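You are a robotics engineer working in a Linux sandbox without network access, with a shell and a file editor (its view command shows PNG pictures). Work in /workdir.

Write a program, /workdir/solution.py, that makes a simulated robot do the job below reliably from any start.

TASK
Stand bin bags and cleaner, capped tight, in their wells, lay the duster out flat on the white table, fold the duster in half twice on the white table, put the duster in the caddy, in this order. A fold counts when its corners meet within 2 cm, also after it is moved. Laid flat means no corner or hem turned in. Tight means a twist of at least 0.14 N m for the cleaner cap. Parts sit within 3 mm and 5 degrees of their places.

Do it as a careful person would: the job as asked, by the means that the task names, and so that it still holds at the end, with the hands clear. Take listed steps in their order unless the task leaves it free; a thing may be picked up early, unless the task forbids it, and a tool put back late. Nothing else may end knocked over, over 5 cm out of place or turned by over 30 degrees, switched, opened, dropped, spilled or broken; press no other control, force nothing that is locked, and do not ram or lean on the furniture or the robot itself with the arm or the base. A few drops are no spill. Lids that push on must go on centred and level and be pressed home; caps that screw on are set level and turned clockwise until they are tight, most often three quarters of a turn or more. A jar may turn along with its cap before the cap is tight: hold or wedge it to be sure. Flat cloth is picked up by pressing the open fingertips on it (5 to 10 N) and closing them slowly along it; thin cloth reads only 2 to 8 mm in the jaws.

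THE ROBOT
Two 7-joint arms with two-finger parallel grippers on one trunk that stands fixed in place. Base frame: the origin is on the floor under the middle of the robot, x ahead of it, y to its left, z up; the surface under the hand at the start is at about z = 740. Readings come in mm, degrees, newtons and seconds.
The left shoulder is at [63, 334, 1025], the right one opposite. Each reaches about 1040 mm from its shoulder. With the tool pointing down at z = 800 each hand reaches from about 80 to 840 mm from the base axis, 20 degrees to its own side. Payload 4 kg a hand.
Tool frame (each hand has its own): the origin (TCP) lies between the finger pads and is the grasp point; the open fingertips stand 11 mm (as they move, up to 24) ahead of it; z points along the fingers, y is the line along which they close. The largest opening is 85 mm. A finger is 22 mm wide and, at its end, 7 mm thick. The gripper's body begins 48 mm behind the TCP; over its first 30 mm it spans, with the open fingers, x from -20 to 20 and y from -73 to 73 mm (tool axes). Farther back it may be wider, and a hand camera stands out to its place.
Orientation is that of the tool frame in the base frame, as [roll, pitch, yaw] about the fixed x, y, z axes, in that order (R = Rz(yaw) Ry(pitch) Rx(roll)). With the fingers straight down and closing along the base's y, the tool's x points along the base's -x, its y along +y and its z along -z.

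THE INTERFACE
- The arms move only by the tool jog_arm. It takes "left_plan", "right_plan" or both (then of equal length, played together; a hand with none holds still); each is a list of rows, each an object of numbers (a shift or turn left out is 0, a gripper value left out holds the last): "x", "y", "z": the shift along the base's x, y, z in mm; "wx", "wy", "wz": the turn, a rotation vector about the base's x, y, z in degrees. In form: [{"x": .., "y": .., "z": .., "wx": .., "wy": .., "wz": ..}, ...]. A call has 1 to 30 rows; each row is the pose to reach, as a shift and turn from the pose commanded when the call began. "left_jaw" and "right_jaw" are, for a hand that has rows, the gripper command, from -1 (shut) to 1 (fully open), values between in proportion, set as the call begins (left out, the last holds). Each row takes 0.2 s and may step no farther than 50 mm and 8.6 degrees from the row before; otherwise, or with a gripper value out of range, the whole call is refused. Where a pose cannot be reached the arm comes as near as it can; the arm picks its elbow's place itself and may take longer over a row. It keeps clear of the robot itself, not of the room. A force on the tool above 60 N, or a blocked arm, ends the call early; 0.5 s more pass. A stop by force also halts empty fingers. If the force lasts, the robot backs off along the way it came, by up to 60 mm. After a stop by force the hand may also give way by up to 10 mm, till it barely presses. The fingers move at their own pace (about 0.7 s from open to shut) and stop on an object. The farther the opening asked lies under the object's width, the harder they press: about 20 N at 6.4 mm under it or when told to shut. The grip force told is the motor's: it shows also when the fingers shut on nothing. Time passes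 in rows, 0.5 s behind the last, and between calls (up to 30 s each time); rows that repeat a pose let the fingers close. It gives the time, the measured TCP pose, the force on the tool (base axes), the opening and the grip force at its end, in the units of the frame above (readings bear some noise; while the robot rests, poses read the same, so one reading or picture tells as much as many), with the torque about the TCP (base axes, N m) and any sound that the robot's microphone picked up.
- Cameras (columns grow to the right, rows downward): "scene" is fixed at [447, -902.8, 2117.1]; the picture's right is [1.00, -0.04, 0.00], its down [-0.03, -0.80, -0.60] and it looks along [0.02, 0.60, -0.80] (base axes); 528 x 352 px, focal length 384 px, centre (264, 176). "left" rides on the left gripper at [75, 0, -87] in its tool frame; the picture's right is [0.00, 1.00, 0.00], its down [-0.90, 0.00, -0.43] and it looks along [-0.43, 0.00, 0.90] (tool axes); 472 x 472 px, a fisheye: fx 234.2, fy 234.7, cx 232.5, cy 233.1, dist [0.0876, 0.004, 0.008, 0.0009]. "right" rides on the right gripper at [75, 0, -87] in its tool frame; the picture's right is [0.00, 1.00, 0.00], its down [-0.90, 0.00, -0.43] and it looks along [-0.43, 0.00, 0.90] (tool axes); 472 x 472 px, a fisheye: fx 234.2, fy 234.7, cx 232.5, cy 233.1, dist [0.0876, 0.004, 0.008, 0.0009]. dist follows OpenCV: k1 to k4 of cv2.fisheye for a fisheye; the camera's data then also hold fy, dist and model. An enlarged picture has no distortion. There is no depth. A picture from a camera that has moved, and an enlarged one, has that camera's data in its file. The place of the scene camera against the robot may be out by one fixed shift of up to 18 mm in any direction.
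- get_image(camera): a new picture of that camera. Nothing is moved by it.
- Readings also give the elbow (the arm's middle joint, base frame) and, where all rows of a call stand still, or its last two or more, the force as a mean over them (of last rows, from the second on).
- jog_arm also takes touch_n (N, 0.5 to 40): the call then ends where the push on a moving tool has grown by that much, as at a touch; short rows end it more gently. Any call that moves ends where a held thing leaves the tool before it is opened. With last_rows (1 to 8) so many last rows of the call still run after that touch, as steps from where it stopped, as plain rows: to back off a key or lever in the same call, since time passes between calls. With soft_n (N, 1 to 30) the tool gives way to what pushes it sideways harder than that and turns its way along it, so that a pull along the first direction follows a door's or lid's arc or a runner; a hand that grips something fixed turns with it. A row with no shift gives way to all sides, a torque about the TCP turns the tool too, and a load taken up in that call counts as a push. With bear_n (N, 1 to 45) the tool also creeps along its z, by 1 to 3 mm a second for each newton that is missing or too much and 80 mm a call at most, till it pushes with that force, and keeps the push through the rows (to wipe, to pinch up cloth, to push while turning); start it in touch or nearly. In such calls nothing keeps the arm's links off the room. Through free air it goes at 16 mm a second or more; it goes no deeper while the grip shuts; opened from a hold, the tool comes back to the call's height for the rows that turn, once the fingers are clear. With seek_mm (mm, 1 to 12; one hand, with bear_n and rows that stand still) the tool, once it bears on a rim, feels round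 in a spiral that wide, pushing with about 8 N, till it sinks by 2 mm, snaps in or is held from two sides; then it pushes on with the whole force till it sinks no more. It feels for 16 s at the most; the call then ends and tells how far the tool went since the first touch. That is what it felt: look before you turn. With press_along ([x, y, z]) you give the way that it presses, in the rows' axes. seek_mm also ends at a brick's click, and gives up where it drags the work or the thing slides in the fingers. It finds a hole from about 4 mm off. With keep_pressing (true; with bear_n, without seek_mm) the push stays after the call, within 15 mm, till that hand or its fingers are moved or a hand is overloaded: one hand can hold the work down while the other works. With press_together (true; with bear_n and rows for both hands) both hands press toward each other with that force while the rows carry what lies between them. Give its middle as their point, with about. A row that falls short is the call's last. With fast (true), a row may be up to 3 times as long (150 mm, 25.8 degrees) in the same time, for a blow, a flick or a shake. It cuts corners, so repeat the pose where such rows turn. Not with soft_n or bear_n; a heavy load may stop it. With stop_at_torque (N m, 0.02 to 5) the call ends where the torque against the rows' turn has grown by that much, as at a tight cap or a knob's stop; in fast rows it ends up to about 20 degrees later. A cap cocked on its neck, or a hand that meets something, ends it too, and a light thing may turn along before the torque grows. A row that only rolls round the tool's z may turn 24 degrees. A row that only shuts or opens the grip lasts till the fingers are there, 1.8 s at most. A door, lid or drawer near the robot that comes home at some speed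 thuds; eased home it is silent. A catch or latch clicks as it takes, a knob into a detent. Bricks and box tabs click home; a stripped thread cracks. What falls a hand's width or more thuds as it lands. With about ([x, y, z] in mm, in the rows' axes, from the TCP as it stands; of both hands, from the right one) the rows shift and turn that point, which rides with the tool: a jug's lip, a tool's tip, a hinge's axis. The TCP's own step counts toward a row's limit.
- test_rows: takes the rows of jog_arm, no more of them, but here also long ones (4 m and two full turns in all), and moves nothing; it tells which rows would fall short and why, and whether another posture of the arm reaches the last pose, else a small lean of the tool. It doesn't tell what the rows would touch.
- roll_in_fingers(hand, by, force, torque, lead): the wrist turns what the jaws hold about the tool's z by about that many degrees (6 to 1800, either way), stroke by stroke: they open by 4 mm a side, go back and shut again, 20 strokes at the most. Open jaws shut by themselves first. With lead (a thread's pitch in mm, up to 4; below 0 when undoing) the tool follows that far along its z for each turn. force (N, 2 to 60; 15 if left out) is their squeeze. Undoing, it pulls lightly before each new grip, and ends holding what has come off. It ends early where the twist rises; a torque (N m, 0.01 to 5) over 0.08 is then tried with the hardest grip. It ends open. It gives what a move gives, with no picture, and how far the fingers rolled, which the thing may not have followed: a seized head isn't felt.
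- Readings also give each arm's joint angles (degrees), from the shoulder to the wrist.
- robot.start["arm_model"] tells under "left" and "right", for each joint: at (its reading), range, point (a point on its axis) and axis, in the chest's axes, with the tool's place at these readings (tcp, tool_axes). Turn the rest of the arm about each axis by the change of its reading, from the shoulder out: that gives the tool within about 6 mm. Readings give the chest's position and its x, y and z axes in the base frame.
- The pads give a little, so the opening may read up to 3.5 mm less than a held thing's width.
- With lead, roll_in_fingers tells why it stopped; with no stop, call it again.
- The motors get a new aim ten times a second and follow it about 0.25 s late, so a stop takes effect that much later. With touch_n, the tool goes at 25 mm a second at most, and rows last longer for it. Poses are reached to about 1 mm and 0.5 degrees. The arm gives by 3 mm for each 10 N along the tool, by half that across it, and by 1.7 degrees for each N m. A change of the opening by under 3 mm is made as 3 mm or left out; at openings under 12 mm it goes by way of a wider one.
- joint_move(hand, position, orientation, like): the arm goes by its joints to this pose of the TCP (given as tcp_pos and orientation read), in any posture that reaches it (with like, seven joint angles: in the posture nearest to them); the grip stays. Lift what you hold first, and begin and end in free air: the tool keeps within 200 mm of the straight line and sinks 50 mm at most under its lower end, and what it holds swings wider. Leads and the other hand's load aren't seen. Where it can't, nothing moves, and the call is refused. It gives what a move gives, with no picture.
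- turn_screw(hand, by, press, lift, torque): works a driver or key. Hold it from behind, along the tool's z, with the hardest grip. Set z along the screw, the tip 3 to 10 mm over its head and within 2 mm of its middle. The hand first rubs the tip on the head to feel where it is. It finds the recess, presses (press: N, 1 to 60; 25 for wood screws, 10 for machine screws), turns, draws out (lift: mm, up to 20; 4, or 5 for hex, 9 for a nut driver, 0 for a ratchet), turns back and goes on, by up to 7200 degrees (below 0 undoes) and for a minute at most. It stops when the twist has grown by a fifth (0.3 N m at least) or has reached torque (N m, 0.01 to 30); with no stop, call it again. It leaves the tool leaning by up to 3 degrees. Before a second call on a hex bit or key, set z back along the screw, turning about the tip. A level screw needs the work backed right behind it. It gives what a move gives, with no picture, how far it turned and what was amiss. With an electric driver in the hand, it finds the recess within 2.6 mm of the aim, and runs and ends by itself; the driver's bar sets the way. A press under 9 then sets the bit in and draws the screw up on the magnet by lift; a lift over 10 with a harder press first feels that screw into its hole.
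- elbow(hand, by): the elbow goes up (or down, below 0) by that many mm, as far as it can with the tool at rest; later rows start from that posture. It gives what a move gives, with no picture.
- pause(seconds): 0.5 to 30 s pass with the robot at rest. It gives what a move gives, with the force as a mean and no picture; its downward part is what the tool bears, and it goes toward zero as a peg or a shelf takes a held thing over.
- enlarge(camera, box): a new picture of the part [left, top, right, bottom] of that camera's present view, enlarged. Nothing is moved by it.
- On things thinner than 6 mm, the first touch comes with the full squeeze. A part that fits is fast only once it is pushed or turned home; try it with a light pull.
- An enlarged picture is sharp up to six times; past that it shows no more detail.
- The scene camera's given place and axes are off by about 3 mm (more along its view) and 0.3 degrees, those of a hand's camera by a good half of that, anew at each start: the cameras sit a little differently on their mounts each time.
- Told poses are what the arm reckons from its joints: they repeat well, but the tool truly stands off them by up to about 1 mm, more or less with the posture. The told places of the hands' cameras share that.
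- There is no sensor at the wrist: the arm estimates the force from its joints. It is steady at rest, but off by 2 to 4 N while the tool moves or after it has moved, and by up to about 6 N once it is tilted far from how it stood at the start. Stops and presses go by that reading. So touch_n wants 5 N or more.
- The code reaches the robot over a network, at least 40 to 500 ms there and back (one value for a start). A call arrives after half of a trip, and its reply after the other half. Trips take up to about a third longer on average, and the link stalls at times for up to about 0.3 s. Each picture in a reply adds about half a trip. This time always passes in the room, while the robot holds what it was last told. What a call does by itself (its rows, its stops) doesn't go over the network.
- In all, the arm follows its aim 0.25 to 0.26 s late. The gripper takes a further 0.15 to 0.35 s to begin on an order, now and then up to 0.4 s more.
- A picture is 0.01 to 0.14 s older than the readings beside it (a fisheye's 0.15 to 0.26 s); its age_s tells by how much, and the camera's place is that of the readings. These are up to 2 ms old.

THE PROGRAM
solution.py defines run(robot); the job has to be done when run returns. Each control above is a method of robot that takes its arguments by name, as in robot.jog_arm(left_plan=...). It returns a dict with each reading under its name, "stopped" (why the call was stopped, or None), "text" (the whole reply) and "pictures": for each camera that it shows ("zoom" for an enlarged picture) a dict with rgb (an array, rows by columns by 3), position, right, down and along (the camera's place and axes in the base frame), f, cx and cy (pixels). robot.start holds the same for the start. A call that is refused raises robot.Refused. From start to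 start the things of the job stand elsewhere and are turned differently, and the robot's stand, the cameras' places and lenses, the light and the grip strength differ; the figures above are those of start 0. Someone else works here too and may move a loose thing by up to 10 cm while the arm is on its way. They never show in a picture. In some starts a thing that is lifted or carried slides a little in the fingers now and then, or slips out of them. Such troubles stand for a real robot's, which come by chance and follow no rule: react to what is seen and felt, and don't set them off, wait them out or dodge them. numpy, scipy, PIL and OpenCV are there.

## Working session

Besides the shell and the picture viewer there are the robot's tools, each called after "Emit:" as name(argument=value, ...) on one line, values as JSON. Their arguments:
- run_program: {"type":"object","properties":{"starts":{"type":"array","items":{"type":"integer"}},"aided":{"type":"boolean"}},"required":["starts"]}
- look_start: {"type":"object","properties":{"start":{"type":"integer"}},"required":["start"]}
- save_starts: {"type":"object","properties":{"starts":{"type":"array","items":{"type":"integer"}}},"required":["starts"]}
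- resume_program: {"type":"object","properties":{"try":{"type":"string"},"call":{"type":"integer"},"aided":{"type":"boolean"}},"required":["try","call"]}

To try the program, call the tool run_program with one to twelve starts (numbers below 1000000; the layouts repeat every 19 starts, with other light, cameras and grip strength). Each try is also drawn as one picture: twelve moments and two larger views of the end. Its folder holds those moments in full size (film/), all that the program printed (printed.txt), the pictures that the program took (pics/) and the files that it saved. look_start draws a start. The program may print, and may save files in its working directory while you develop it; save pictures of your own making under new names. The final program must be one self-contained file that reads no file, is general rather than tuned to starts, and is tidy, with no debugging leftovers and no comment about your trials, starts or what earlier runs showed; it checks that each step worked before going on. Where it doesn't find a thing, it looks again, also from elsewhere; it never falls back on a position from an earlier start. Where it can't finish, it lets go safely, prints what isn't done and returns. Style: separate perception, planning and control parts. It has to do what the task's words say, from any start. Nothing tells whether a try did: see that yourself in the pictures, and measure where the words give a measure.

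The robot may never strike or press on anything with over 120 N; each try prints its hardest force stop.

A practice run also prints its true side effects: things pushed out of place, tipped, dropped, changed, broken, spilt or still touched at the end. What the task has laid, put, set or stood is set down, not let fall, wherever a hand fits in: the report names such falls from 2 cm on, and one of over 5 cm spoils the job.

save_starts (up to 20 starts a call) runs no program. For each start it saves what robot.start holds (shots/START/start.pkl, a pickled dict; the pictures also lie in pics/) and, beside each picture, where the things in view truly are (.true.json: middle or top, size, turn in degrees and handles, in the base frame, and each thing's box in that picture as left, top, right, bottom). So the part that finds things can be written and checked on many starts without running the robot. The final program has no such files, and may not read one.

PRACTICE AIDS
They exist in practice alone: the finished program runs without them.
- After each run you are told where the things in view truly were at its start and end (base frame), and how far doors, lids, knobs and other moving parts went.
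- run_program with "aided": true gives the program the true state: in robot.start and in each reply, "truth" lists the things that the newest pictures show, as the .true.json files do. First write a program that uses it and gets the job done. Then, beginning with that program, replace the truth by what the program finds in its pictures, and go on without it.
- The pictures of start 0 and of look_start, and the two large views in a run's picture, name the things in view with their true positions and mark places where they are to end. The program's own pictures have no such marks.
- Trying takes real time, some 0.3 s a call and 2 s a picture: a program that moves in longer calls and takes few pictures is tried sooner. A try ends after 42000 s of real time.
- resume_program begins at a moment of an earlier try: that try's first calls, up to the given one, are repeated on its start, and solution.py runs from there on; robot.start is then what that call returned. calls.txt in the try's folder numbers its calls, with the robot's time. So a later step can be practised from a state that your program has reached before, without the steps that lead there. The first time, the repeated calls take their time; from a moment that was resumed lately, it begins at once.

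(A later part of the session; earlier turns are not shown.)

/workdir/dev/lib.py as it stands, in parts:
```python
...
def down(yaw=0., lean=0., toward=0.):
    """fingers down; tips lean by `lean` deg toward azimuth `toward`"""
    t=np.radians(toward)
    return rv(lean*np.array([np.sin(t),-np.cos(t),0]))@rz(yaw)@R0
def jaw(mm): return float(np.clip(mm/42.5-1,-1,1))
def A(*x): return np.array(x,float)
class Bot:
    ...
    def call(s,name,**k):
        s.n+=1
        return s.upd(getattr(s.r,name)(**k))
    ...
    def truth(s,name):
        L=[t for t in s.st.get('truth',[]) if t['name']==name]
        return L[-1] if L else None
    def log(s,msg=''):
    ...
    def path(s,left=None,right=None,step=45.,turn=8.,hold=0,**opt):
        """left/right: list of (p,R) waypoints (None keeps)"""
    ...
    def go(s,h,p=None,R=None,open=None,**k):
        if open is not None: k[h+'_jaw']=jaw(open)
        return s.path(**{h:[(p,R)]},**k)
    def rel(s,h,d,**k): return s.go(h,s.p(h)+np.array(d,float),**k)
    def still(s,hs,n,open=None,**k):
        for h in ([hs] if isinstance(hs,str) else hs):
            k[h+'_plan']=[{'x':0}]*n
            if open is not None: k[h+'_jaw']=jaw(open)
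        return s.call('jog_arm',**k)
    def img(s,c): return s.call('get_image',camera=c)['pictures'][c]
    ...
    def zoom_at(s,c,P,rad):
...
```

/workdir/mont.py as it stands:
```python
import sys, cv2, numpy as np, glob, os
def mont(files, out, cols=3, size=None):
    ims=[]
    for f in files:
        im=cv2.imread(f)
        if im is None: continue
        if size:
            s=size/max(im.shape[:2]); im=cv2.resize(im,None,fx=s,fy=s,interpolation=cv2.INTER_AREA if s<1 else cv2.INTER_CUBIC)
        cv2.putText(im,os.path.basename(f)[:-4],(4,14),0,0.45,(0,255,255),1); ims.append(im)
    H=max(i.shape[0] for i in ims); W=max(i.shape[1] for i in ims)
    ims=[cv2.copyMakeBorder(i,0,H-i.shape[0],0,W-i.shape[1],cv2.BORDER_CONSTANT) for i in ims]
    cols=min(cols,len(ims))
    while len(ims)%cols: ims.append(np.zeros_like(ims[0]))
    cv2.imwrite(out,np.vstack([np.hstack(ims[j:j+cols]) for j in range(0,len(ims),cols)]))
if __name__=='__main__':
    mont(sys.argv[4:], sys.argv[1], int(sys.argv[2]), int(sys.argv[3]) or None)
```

Emit:
run_program(starts=[7], aided=true)

```text
start 7: the program ran to its end; ended at 28 s after 25 calls; force stops 0; side effects: cloth green is still touched; picture: runs/003_start7/film.png
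truly, at the start (base frame, mm): cleaner bottle middle [335.0, -418.0, 810.0], turned -114.0 degrees; bin bag roll middle [322.0, -544.0, 800.0], turned -122.0 degrees; cleaner cap middle [288.0, -191.0, 750.0], turned 10.0 degrees; duster middle [534.0, 286.0, 759.0], its own corners [[409.0, 329.0, 746.0], [502.0, 195.0, 746.0], [526.0, 220.0, 791.0], [599.0, 426.0, 743.0]], 33% lying open; white table top [540.0, -60.0, 740.0], turned -90.0 degrees; caddy top [520.0, -330.0, 744.0], turned -90.0 degrees; rag middle [471.0, -829.0, 752.0], its own corners [[425.0, -764.0, 743.0], [420.0, -775.0, 749.0], [398.0, -780.0, 743.0], [413.0, -769.0, 758.0]], 31% lying open; order thirteen bag middle [660.0, -800.0, 868.0], turned -87.0 degrees; order fifteen bag middle [660.0, -925.0, 868.0], turned -85.0 degrees
truly, at the end (base frame, mm): cleaner bottle middle [335.0, -418.0, 810.0], turned -114.0 degrees; bin bag roll middle [322.0, -544.0, 800.0], turned -122.0 degrees; cleaner cap middle [288.0, -191.0, 750.0], turned 10.0 degrees; duster middle [515.0, 282.0, 937.0], its own corners [[535.0, 321.0, 831.0], [546.0, 269.0, 749.0], [522.0, 181.0, 947.0], [519.0, 287.0, 1095.0]], 15% lying open; white table top [540.0, -60.0, 740.0], turned -90.0 degrees; caddy top [520.0, -330.0, 744.0], turned -90.0 degrees; caddy middle [520.0, -370.0, 762.0], turned -90.0 degrees
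truly, parts that move: door lever turns from 0 (shut) to 40 (open) degrees: -0 at the start, -0 to -0 on the way, -0 at the end
.2, 155.0] f=[-1.6, -1.5, 7.1] open=20.1 g=1.7 j=[-40, 68, -65, 84, 64, 69, 170]
    r p=[393.7, -258.8, 1061.9] o=[176.4, -10.3, 126.5] f=[1.2, 2.2, 2.2] open=85.1 g=0.0 j=[57, 52, 120, 99, -48, 117, -175]
    duster [[405, 327, 749], [502, 195, 746], [541, 242, 785], [597, 418, 746]] open=0.36 top=801.0
[12 t=17.2 real=71] close
    l p=[593.5, 411.6, 770.1] o=[-180.0, 0.4, 155.0] f=[-4.4, -1.1, 6.3] open=6.9 g=20.7 j=[-40, 68, -65, 85, 64, 69, 170]
    r p=[393.7, -258.8, 1061.9] o=[176.5, -10.3, 126.5] f=[1.3, 2.4, 2.4] open=85.1 g=0.1 j=[57, 52, 120, 99, -48, 117, -175]
    duster [[404, 327, 749], [502, 195, 746], [544, 246, 785], [595, 414, 747]] open=0.36 top=802.0
[14 t=18.8 real=86] lift
    l p=[592.4, 412.5, 825.8] o=[179.9, 0.3, 155.1] f=[-1.9, 1.5, 0.8] open=6.3 g=19.6 j=[-40, 63, -68, 83, 60, 73, 172]
    r p=[393.8, -258.6, 1061.8] o=[176.5, -10.3, 126.5] f=[1.3, 2.1, 2.6] open=85.1 g=0.1 j=[57, 52, 120, 99, -48, 117, -175]
    duster [[403, 326, 749], [503, 193, 745], [552, 248, 776], [594, 414, 802]] open=0.37 top=825.0
[17 t=21.4 real=105] lift
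    l p=[559.5, 374.2, 886.6] o=[179.9, -0.1, 133.0] f=[-1.8, 0.5, -0.3] open=6.3 g=19.0 j=[-36, 88, -117, 88, 89, 118, 175]
    r p=[393.8, -258.7, 1061.9] o=[176.5, -10.3, 126.5] f=[1.5, 1.9, 2.6] open=85.1 g=0.0 j=[57, 52, 120, 99, -48, 117, -175]
    left hand out of reach, approached as far as the arm can: row 4 (row 4: joint 6, 7 at its end (1 is at the shoulder); short by 22.0 mm and 7.0 degrees)
    duster [[397, 319, 748], [504, 191, 744], [568, 233, 752], [562, 375, 863]] open=0.35 top=887.0
[20 t=24.3 real=126] lift
    l p=[516.6, 286.0, 1118.9] o=[179.8, -0.2, 132.8] f=[-1.6, 0.1, -0.3] open=6.3 g=19.2 j=[-29, 54, -109, 67, 61, 118, 175]
    r p=[393.8, -258.7, 1061.8] o=[176.5, -10.3, 126.5] f=[0.5, 2.2, 3.1] open=85.1 g=0.1 j=[57, 52, 120, 99, -48, 117, -175]
    left hand out of reach, approached as far as the arm can: row 8 (row 8: joint 6, 7 at its end (1 is at the shoulder); short by 37.0 mm and 0.0 degrees)
    duster [[522, 287, 829], [535, 262, 750], [519, 188, 945], [519, 287, 1095]] open=0.14 top=1119.0
[24 t=27.9 real=147] p
    l p=[516.7, 286.2, 1118.4] o=[179.9, -0.2, 132.8] f=[-1.7, 0.1, -0.1] open=6.3 g=19.4 j=[-29, 54, -109, 67, 61, 118, 175]
    r p=[393.8, -258.6, 1061.8] o=[176.5, -10.3, 126.5] f=[0.7, 1.9, 2.9] open=85.1 g=0.1 j=[57, 52, 120, 99, -48, 117, -175]
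    duster [[534, 320, 831], [550, 275, 749], [499, 194, 946], [519, 287, 1095]] open=0.14 top=1119.0
```

```bash
cd /workdir; cat runs/003_start7/printed.txt | head -40; ls runs/003_start7/pics/*.png; python3 mont.py tmp/m.png 4 472 runs/003_start7/pics/0{02,03,07,09,11,13,15,16,18,19,21,22,23,25}*.png
```

```text
az -114.90476880809518
yaw -24.904768808095184
[1 t=5.5 real=8] above
    l p=[592.9, 412.2, 878.4] o=[179.9, -0.1, 155.2] f=[-0.7, 1.0, 0.2] open=50.5 g=0.1 j=[-41, 60, -71, 79, 57, 80, 174]
    r p=[394.0, -258.3, 1061.8] o=[176.5, -10.1, 126.5] f=[0.8, 2.3, 2.6] open=85.1 g=0.1 j=[57, 52, 120, 99, -48, 118, -175]
    right hand out of reach, approached as far as the arm can: row 12 (row 12: joint 6, 7 at its end (1 is at the shoulder); short by 3.0 mm and 1.0 degrees)
    duster [[409, 329, 746], [502, 195, 746], [526, 220, 791], [599, 426, 743]] open=0.33 top=797.0
[5 t=8.8 real=22] touch
    l p=[592.8, 412.3, 767.5] o=[-179.9, -0.1, 155.2] f=[-1.4, 0.5, 3.4] open=50.5 g=0.1 j=[-40, 69, -65, 84, 64, 69, 170]
    r p=[393.8, -258.7, 1061.9] o=[176.5, -10.3, 126.5] f=[1.4, 2.3, 2.2] open=85.1 g=0.2 j=[57, 52, 120, 99, -48, 117, -175]
    STOPPED stopped in row 4 (left hand): the force on the tool changed by as much as was asked; the commanded pose now lies on the row's line, as far along as the tool got
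    stopped in row 4 (left hand): the force on the tool changed by as much as was asked; the commanded pose now lies on the row's line, as far along as the tool got
    duster [[409, 329, 746], [502, 195, 746], [535, 230, 788], [600, 426, 744]] open=0.34 top=798.0
[6 t=10.6 real=31] bear
    l p=[593.1, 412.3, 766.5] o=[-179.9, -0.1, 155.1] f=[-2.3, 0.2, 6.4] open=50.8 g=0.7 j=[-40, 69, -65, 84, 64, 69, 170]
    r p=[393.7, -258.7, 1061.9] o=[176.5, -10.3, 126.5] f=[1.6, 2.2, 2.4] open=85.1 g=0.0 j=[57, 52, 120, 99, -48, 117, -175]
    duster [[409, 329, 746], [502, 195, 746], [535, 230, 788], [600, 426, 744]] open=0.34 top=798.0
[8 t=12.8 real=41] close
    l p=[593.0, 410.7, 768.7] o=[-179.6, 0.1, 155.1] f=[-0.6, -1.7, 7.2] open=35.6 g=1.5 j=[-40, 69, -65, 84, 64, 69, 170]
    r p=[393.7, -258.7, 1061.9] o=[176.5, -10.3, 126.5] f=[1.4, 2.4, 2.3] open=85.1 g=0.1 j=[57, 52, 120, 99, -48, 117, -175]
    duster [[407, 328, 747], [502, 195, 746], [538, 235, 786], [600, 424, 745]] open=0.35 top=800.0
[10 t=15.0 real=55] close
    l p=[593.2, 410.7, 769.8] o=[-179.6, 0.2, 155.0] f=[-1.6, -1.5, 7.1] open=20.1 g=1.7 j=[-40, 68, -65, 84, 64, 69, 170]
    r p=[393.7, -258.8, 1061.9] o=[176.4, -10.3, 126.5] f=[1.2, 2.2, 2.2] open=85.1 g=0.0 j=[57, 52, 120, 99, -48, 117, -175]
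    duster [[405, 327, 749], [502, 195, 746], [541, 242, 785], [597, 418, 746]] open=0.36 top=801.0
[12 t=17.2 real=71] close
    l p=[593.5, 411.6, 770.1] o=[-180.0, 0.4, 155.0] f=[-4.4, -1.1, 6.3] open=6.9 g=20.7 j=[-40, 68, -65, 85, 64, 69, 170]
    r p=[393.7, -258.8, 1061.9] o=[176.5, -10.3, 126.5] f=[1.3, 2.4, 2.4] open=85.1 g=0.1 j=[57, 52, 120, 99, -48, 117, -175]
    duster [[404, 327, 749], [502, 195, 746], [544, 246, 785], [595, 414, 747]] open=0.36 top=802.0
[14 t=18.8 real=86] lift
    l p=[592.4, 412.5, 825.8] o=[179.9, 0.3, 155.1] f=[-1.9, 1.5, 0.8] open=6.3 g=19.6 j=[-40, 63, -68, 83, 60, 73, 172]
    r p=[393.8, -258.6, 1061.8] o=[176.5, -10.3, 126.5] f=[1.3, 2.1, 2.6] open=85.1 g=0.1 j=[57, 52, 120, 99, -48, 117, -175]
    duster [[403, 326, 749], [503, 193, 745], [552, 248, 776], [594, 414, 802]] open=0.37 top=825.0
[17 t=21.4 real=105] lift
    l p=[559.5, 374.2, 886.6] o=[179.9, -0.1, 133.0] f=[-1.8, 0.5, -0.3] open=6.3 g=19.0 j=[-36, 88, -117, 88, 89, 118, 175]
    r p=[393.8, -258.7, 1061.9] o=[176.5, -10.3, 126.5] f=[1.5, 1.9, 2.6] open=85.1 g=0.0 j=[57, 52, 120, 99, -48, 117, -175]
    left hand out of reach, approached as far as the arm can: row 4 (row 4: joint 6, 7 at its end (1 is at the shoulder); short by 22.0 mm and 7.0 degrees)
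    duster [[397, 319, 748], [504, 191, 744], [568, 233, 752], [562, 375, 863]] open=0.35 top=887.0
[20 t=24.3 real=126] lift
    l p=[516.6, 286.0, 1118.9] o=[179.8, -0.2, 132.8] f=[-1.6, 0.1, -0.3] open=6.3 g=19.2 j=[-29, 54, -109, 67, 61, 118, 175]
runs/003_start7/pics/000_left.png
runs/003_start7/pics/000_right.png
runs/003_start7/pics/000_scene.png
runs/003_start7/pics/003_left.png
runs/003_start7/pics/004_right.png
runs/003_start7/pics/009_left.png
runs/003_start7/pics/011_left.png
runs/003_start7/pics/013_left.png
runs/003_start7/pics/016_left.png
runs/003_start7/pics/018_left.png
runs/003_start7/pics/019_zoom.png
runs/003_start7/pics/021_right.png
runs/003_start7/pics/022_zoom.png
runs/003_start7/pics/025_right.png
runs/003_start7/pics/026_zoom.png
runs/003_start7/pics/027_left.png
runs/003_start7/pics/029_right.png[ WARN:0@0.028] global loadsave.cpp:275 findDecoder imread_('runs/003_start7/pics/002*.png'): can't open/read file: check file path/integrity
[ WARN:0@0.042] global loadsave.cpp:275 findDecoder imread_('runs/003_start7/pics/007*.png'): can't open/read file: check file path/integrity
[ WARN:0@0.075] global loadsave.cpp:275 findDecoder imread_('runs/003_start7/pics/015*.png'): can't open/read file: check file path/integrity
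[ WARN:0@0.128] global loadsave.cpp:275 findDecoder imread_('runs/003_start7/pics/023*.png'): can't open/read file: check file path/integrity
```

View /workdir/tmp/m.png

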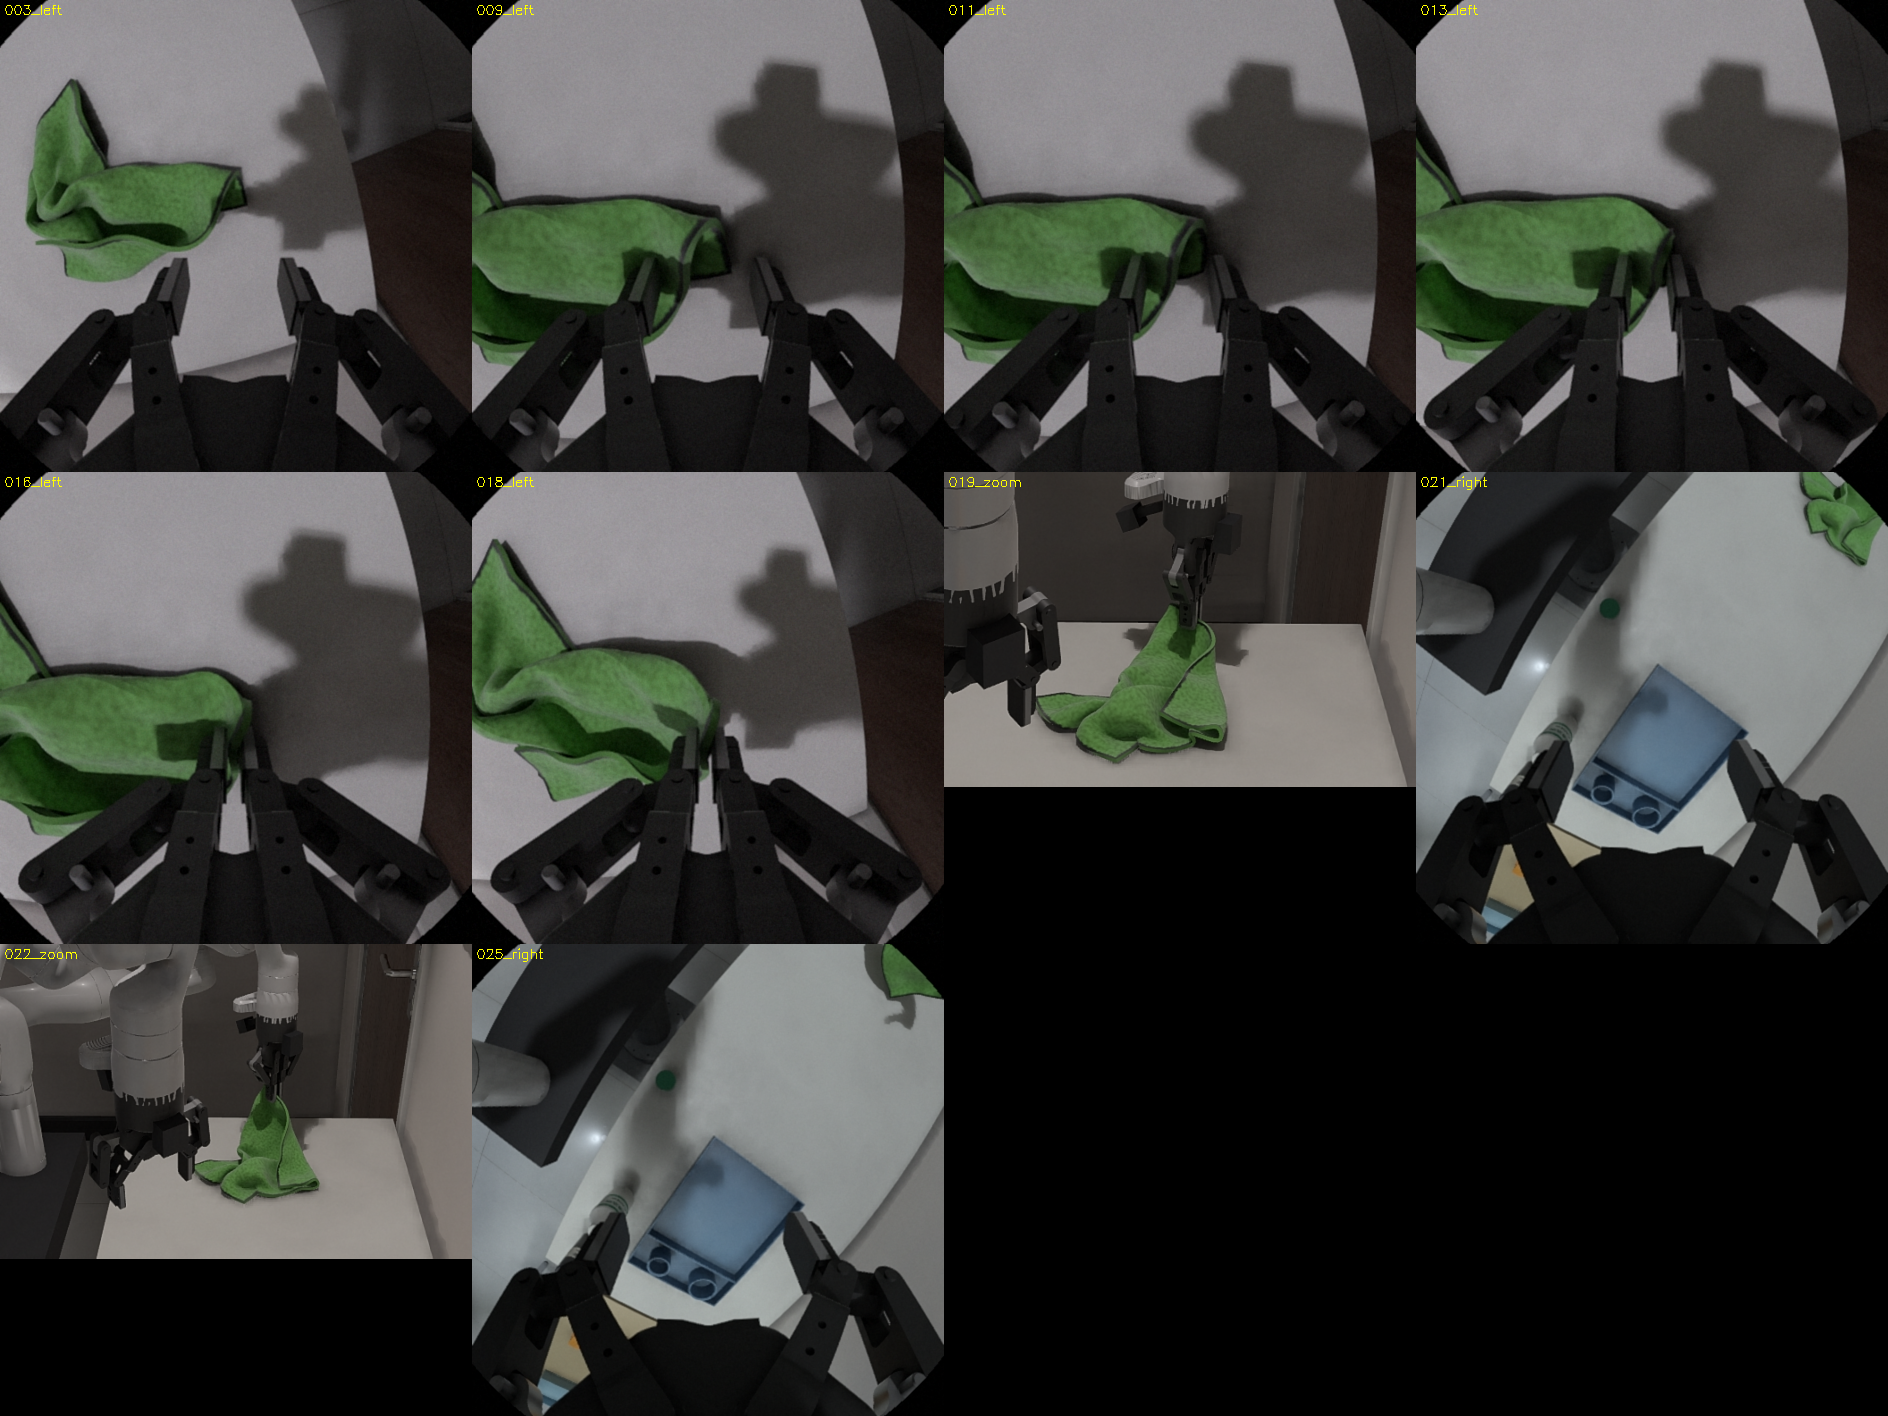

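```bash
cd /workdir; python3 mont.py tmp/m.png 2 700 runs/003_start7/pics/0{26,27}*.png; python3 -c "
import pickle
for i in range(19):
    d=pickle.load(open(f'shots/{i}/start.pkl','rb'))
    print(i,d['left_joint angles'],d['right_joint angles'])
"
```

```text
0 [37.1, 34.5, 61.6, 83.8, -30.4, 79.6, -154.4] [8.4, 20.2, -29.9, 79.0, 10.0, 83.3, 142.2]
1 [19.7, 23.4, -20.3, 76.1, 8.0, 81.9, 140.4] [-24.3, 27.9, 48.8, 79.1, -20.8, 82.2, -107.4]
2 [7.4, 22.8, -33.1, 83.3, 12.5, 77.5, 138.9] [-23.0, 31.8, -63.5, 79.7, 28.2, 85.5, 141.1]
3 [1.4, 22.0, -39.7, 81.4, 13.9, 81.8, 138.8] [-22.3, 32.5, -58.4, 87.5, 28.1, 75.9, 140.9]
4 [-2.4, 20.1, -21.6, 82.3, 7.4, 78.9, 160.6] [-23.2, 32.4, -62.1, 83.5, 28.6, 81.1, 140.5]
5 [-2.1, 32.9, -42.0, 74.2, 21.6, 80.9, 141.4] [-36.4, 26.5, 25.7, 85.8, -11.8, 70.4, -116.2]
6 [-2.2, 28.7, -34.6, 77.9, 16.1, 78.3, 147.6] [-26.5, 30.2, -65.4, 79.4, 27.4, 87.2, 143.1]
7 [12.7, 36.1, -31.1, 61.8, 17.7, 86.3, 140.2] [-42.0, 25.8, 24.2, 84.6, -10.8, 71.7, -112.6]
8 [-18.4, 32.1, -52.9, 88.5, 26.4, 72.8, 141.8] [0.1, 31.2, -36.7, 74.3, 18.3, 80.3, 144.2]
9 [22.0, 26.2, -19.6, 79.1, 8.6, 76.3, 138.3] [121.9, -36.5, 82.3, 93.5, 36.2, 91.7, 139.8]
10 [23.8, 29.3, -19.9, 80.4, 10.0, 72.2, 135.5] [-44.5, 26.3, 22.5, 86.1, -10.4, 69.7, -111.4]
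11 [-9.1, 30.7, -43.0, 83.6, 21.2, 74.0, 144.3] [-26.5, 31.7, -64.5, 84.1, 28.6, 82.0, 141.4]
12 [-38.4, 33.1, -73.1, 93.0, 32.3, 78.3, 140.9] [-14.5, 31.3, -51.9, 80.9, 24.6, 79.6, 142.1]
13 [13.5, 35.8, -28.9, 62.6, 16.5, 85.3, 141.0] [-39.1, 25.4, 26.0, 83.1, -11.3, 73.9, -113.9]
14 [-7.7, 28.1, -40.5, 79.2, 18.1, 79.2, 147.2] [-25.9, 32.2, -64.3, 84.4, 29.0, 81.5, 140.8]
15 [-4.5, 20.0, -24.5, 80.6, 8.3, 81.0, 160.0] [-13.2, 31.9, -51.4, 80.5, 24.8, 79.3, 141.6]
16 [3.3, 24.4, -41.1, 81.1, 15.9, 80.5, 135.9] [-29.7, 33.7, -57.7, 88.7, 29.2, 73.8, 148.1]
17 [2.0, 23.6, -41.6, 80.6, 15.5, 81.6, 136.5] [-42.9, 36.9, -84.7, 89.8, 36.7, 86.9, 137.2]
18 [-8.1, 12.9, -36.9, 86.6, 7.7, 83.1, 151.0] [-26.0, 26.8, -54.3, 89.9, 22.3, 74.8, 148.7]
```

View /workdir/tmp/m.png

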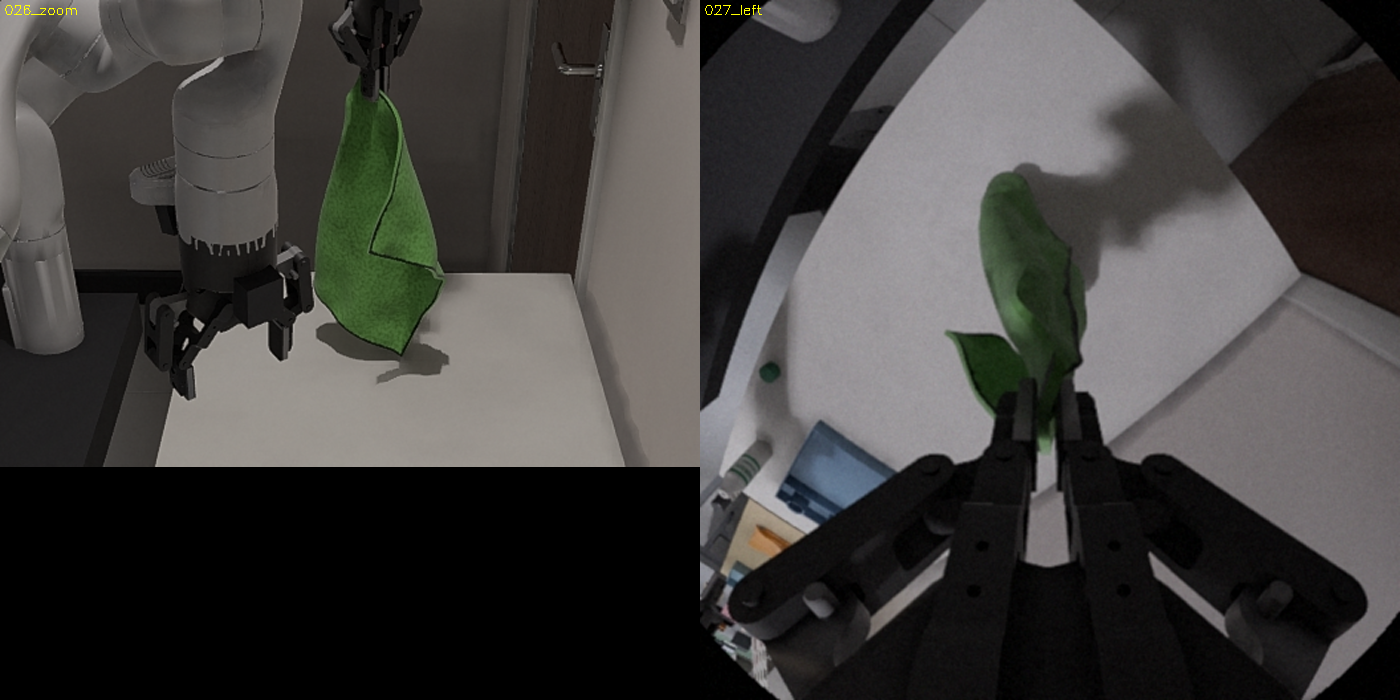

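```bash
cd /workdir; cat >> dev/lib.py <<'EOF'

class Chain:
    def __init__(s,model,chest):
        s.at=np.array(model['at']); s.rng=np.array(model['range']); s.pt=np.array(model['point'])+chest
        s.ax=np.array(model['axis']); s.ax/=np.linalg.norm(s.ax,axis=1)[:,None]
        s.tcp=np.array(model['tcp'])+chest; s.axes=np.array(model['tool_axes']).T
        s.K=[np.array([[0,-a[2],a[1]],[a[2],0,-a[0]],[-a[1],a[0],0]]) for a in s.ax]; s.K2=[k@k for k in s.K]
    def fk(s,q):
        R=np.eye(3); t=np.zeros(3); pts=np.zeros((7,3)); axs=np.zeros((7,3))
        for i,a in enumerate(np.radians(q-s.at)):
            pts[i]=R@s.pt[i]+t; axs[i]=R@s.ax[i]
            Ri=np.eye(3)+math.sin(a)*s.K[i]+(1-math.cos(a))*s.K2[i]
            t=t+R@(s.pt[i]-Ri@s.pt[i]); R=R@Ri
        return R@s.tcp+t,R@s.axes,pts,axs
    def ik(s,p,R,q0,rest=None,n=60):
        q=np.array(q0,float)
        for it in range(n):
            pp,RR,pts,axs=s.fk(q)
            e=np.r_[(p-pp)/300,Rot.from_matrix(R@RR.T).as_rotvec()]
            J=np.vstack([np.cross(axs,pp-pts).T/300,axs.T])
            Ji=J.T@np.linalg.inv(J@J.T+1e-3*np.eye(6)); dq=Ji@e
            if rest is not None and it<n-10: dq+=0.3*(np.eye(7)-Ji@J)@(np.radians(rest-q)*np.array([0,0,1,0,1,0,0.2]))
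            dq*=min(1,0.4/(np.abs(dq).max()+1e-9))
            q=np.clip(q+np.degrees(dq),s.rng[:,0],s.rng[:,1])
            if np.abs(dq).max()<1e-4: break
        pp,RR,_,_=s.fk(q)
        return q,np.linalg.norm(p-pp),np.degrees(np.linalg.norm(Rot.from_matrix(R@RR.T).as_rotvec()))
EOF
cat > tmp/k.py <<'EOF'
import sys; sys.path.insert(0,'/workdir/dev')
from lib import *
import pickle
np.set_printoptions(precision=1,suppress=True,linewidth=200)
d=pickle.load(open('/workdir/shots/0/start.pkl','rb'))
C={h:Chain(d['arm_model'][h],np.array(d['chest position'])) for h in ('left','right')}
for i in (1,5,9,12):
    e=pickle.load(open(f'/workdir/shots/{i}/start.pkl','rb'))
    for h in C: print(i,h,C[h].fk(np.array(e[h+'_joint angles']))[0],e[h+'_tcp_pos'])
rest=A(0,30,0,80,0,70,0)
for h,s in (('left',1),('right',-1)):
    p,R,pts,_=C[h].fk(rest); print(h,p,Rot.from_matrix(R).as_euler('xyz',degrees=True)); print(pts)
    for P,Rr in ((A(400,s*250,1050),down(180)),(A(600,s*100,765),down(180)),(A(600,s*100,765),down(90)),(A(600,s*100,765),down(270)),(A(600,-s*100,765),down(180)),(A(300,s*100,765),down(180)),(A(250,s*330,765),down(180)),(A(500,s*200,1250),down(180))):
        print(h,P,*C[h].ik(P,Rr,rest,rest))
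EOF
python3 tmp/k.py
```

```text
1 left [ 453.    76.4 1058.7] [453.5, 76.9, 1059.2]
1 right [ 339.6 -714.4 1039.9] [339.9, -715.0, 1040.8]
5 left [ 523.   146.9 1022.8] [523.1, 146.4, 1023.7]
5 right [ 346.1 -709.9  983.8] [346.1, -710.1, 983.6]
9 left [ 454.8   57.6 1019.5] [455.0, 58.3, 1019.7]
9 right [ 435.6 -325.5 1070.5] [435.8, -325.6, 1070.3]
12 left [ 466.7  279.2 1010.6] [466.9, 278.5, 1011.0]
12 right [ 506.6 -197.1 1022.8] [507.1, -196.9, 1023.0]
left [565.8 328.9 972. ] [-180.    0.   -0.]
[[  60.   330.2  896.2]
 [  60.   335.6 1024.6]
 [ 165.2  341.9 1206.8]
 [ 270.4  335.5 1388.9]
 [ 466.3  329.1 1317.6]
 [ 565.8  329.  1281.5]
 [ 565.8  328.8 1114. ]]
left [ 400.  250. 1050.] [ 13.3   6.3   0.3  99.1  -0.   74.6 -13. ] 0.00352429138372317 0.0011867369536195664
left [600. 100. 765.] [ 23.7  54.2   1.5  74.4  -1.6  51.4 -21.9] 0.0035140540585816837 0.0017337731074234409
left [600. 100. 765.] [20.7 54.4 -4.4 74.3  4.6 51.5 63.9] 0.01032660047222556 0.005081480794245244
left [600. 100. 765.] [  26.8   54.2    7.4   74.6   -7.7   51.7 -107.6] 0.017622364508938962 0.008572753597677599
left [ 600. -100.  765.] [ 38.9  68.9   1.5  39.8  -1.4  71.3 -37.9] 0.005183750177708684 0.0026304288530123406
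left [300. 100. 765.] [ 45.9  33.9   3.2 128.1  -5.7  18.1 -37.8] 0.010787534956393481 0.004158785911356476
left [250. 330. 765.] [ -0.4  28.1  -0.  145.    0.   -1.6   0.3] 92.62271088086013 8.495097291393204
left [ 500.  200. 1250.] [ 16.5  26.4   0.6  33.2  -0.3 117.  -16.2] 17.87922855243909 3.3189115107889737
right [ 565.8 -328.4  972. ] [-180.    0.    0.]
[[  60.  -329.8  896.2]
 [  60.  -335.2 1024.6]
 [ 165.2 -341.5 1206.8]
 [ 270.4 -335.2 1389. ]
 [ 466.3 -328.8 1317.7]
 [ 565.8 -328.6 1281.5]
 [ 565.8 -328.4 1114. ]]
right [ 400. -250. 1050.] [ 13.3   6.3   0.3  99.1  -0.   74.6 -12.9] 0.003509052295556517 0.0011831097407652912
right [ 600. -100.  765.] [ 23.7  54.2   1.5  74.5  -1.5  51.4 -21.9] 0.0035100508894912196 0.001733742365074359
right [ 600. -100.  765.] [  26.8   54.2    7.4   74.6   -7.7   51.6 -107.6] 0.017621679934578072 0.008574096205928057
right [ 600. -100.  765.] [20.7 54.4 -4.4 74.3  4.6 51.5 63.9] 0.010333473099377549 0.005082317949558035
right [600. 100. 765.] [ 38.8  68.9   1.5  40.   -1.4  71.2 -37.8] 0.005182213690814529 0.002631081132013444
right [ 300. -100.  765.] [ 45.9  33.9   3.2 128.1  -5.7  18.1 -37.8] 0.010785027509559767 0.004161100495623955
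right [ 250. -330.  765.] [ -0.5  28.2  -0.  145.    0.   -1.6   0.4] 92.41521626181893 8.475100572295519
right [ 500. -200. 1250.] [ 16.5  26.4   0.6  33.3  -0.3 117.  -16.1] 17.59000952124036 3.2651888321442284
```

```bash
cd /workdir; cat >> dev/lib.py <<'EOF'

import os,re
def start_no():
    m=re.search(r'start(\d+)',os.getcwd()); return int(m.group(1)) if m else -1
REST=A(0,30,0,80,0,70,0)
def rpy(R): return [float(a) for a in Rot.from_matrix(R).as_euler('xyz',degrees=True)]
def chains(b):
    if not hasattr(b,'C'):
        import pickle
        d=b.r.start if 'arm_model' in b.r.start else pickle.load(open('/workdir/shots/0/start.pkl','rb'))
        b.C={h:Chain(d['arm_model'][h],np.array(d['chest position'])) for h in ('left','right')}
    return b.C
def jmove(b,h,p,R):
    q,e,_=chains(b)[h].ik(np.array(p,float),R,REST,REST)
    return b.call('joint_move',hand=h,position=[float(a) for a in p],orientation=rpy(R),like=[float(a) for a in q])
def home(b):
    jmove(b,'left',(430,300,1050),down(180)); jmove(b,'right',(430,-300,1050),down(180))
def azim(h,p): return np.degrees(np.arctan2(p[1]-(330 if h=='left' else -330),p[0]-60))
def yaw_for(h,p,u):
    """yaw whose closing line is along u, wrist near its middle"""
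    a=np.degrees(np.arctan2(u[1],u[0]))-90; c=180+azim(h,p)
    return c+(a-c+90)%180-90
def yaw_now(b,h):
    y=b.R(h)[:,1]; a=np.degrees(np.arctan2(y[1],y[0]))-90
    c=180+azim(h,b.p(h)); return c+(a-c+180)%360-180
def look(b,h,P,z=1080,rad=260):
    b.go(h,A(P[0]+70,P[1],z),down(180),open=85)
    return b.zoom_at(h,A(P[0],P[1],740),rad*0.85)
def unit(v): v=np.array(v,float); return v/np.linalg.norm(v)
EOF
cat > solution.py <<'EOF'
import sys; sys.path.insert(0,'/workdir/dev')
from lib import *
def run(robot):
    b=Bot(robot); n=start_no()
    tab=np.array(b.truth('white table')['top'])
    home(b); b.log('home')
    d=b.truth('duster'); m=np.array(d['centre'])
    look(b,'left',m,z=1000,rad=160)
    k={7:0,6:0,4:3,1:3}.get(n,3)
    c=np.array(d['own_corners'][k])
    u=unit([*(m-c)[:2],0]); yaw=yaw_for('left',c,u)
    g=c+u*14
    b.path(left=[(A(g[0],g[1],850),down(yaw)),(A(g[0],g[1],774),None)],left_jaw=jaw(50))
    b.still('left',4,bear_n=7); b.log('bear'); b.img('left')
    b.still('left',3,open=0,bear_n=7); b.log('close'); b.img('left')
    # lift, turn so that the cloth side faces +y
    dy=(90-np.degrees(np.arctan2(u[1],u[0]))+180)%360-180
    y2=yaw+dy
    if abs(y2-180)>100: y2-=180*np.sign(y2-180)
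    print('yaw',yaw,'->',y2,'flipped' if abs(y2-yaw-dy)>1 else '')
    top=A(tab[0]-30,tab[1]+420,1190)
    b.path(left=[(A(m[0],m[1],950),None),(top,down(y2))],hold=3); b.log('hang'); b.zoom_at('scene',top-A(0,0,230),300); b.img('left')
    pts=[(top+A(0,-s,-s*1.0),None) for s in (100,200,300,400)]+[(A(top[0],top[1]-470,775),None)]
    b.path(left=pts,step=25); b.log('laid'); b.img('left')
    b.still('left',2,open=40); b.rel('left',(0,-20,100)); b.log('free')
    look(b,'left',b.truth('duster')['centre']); b.log('end')
EOF
```

```text
(no output)
```

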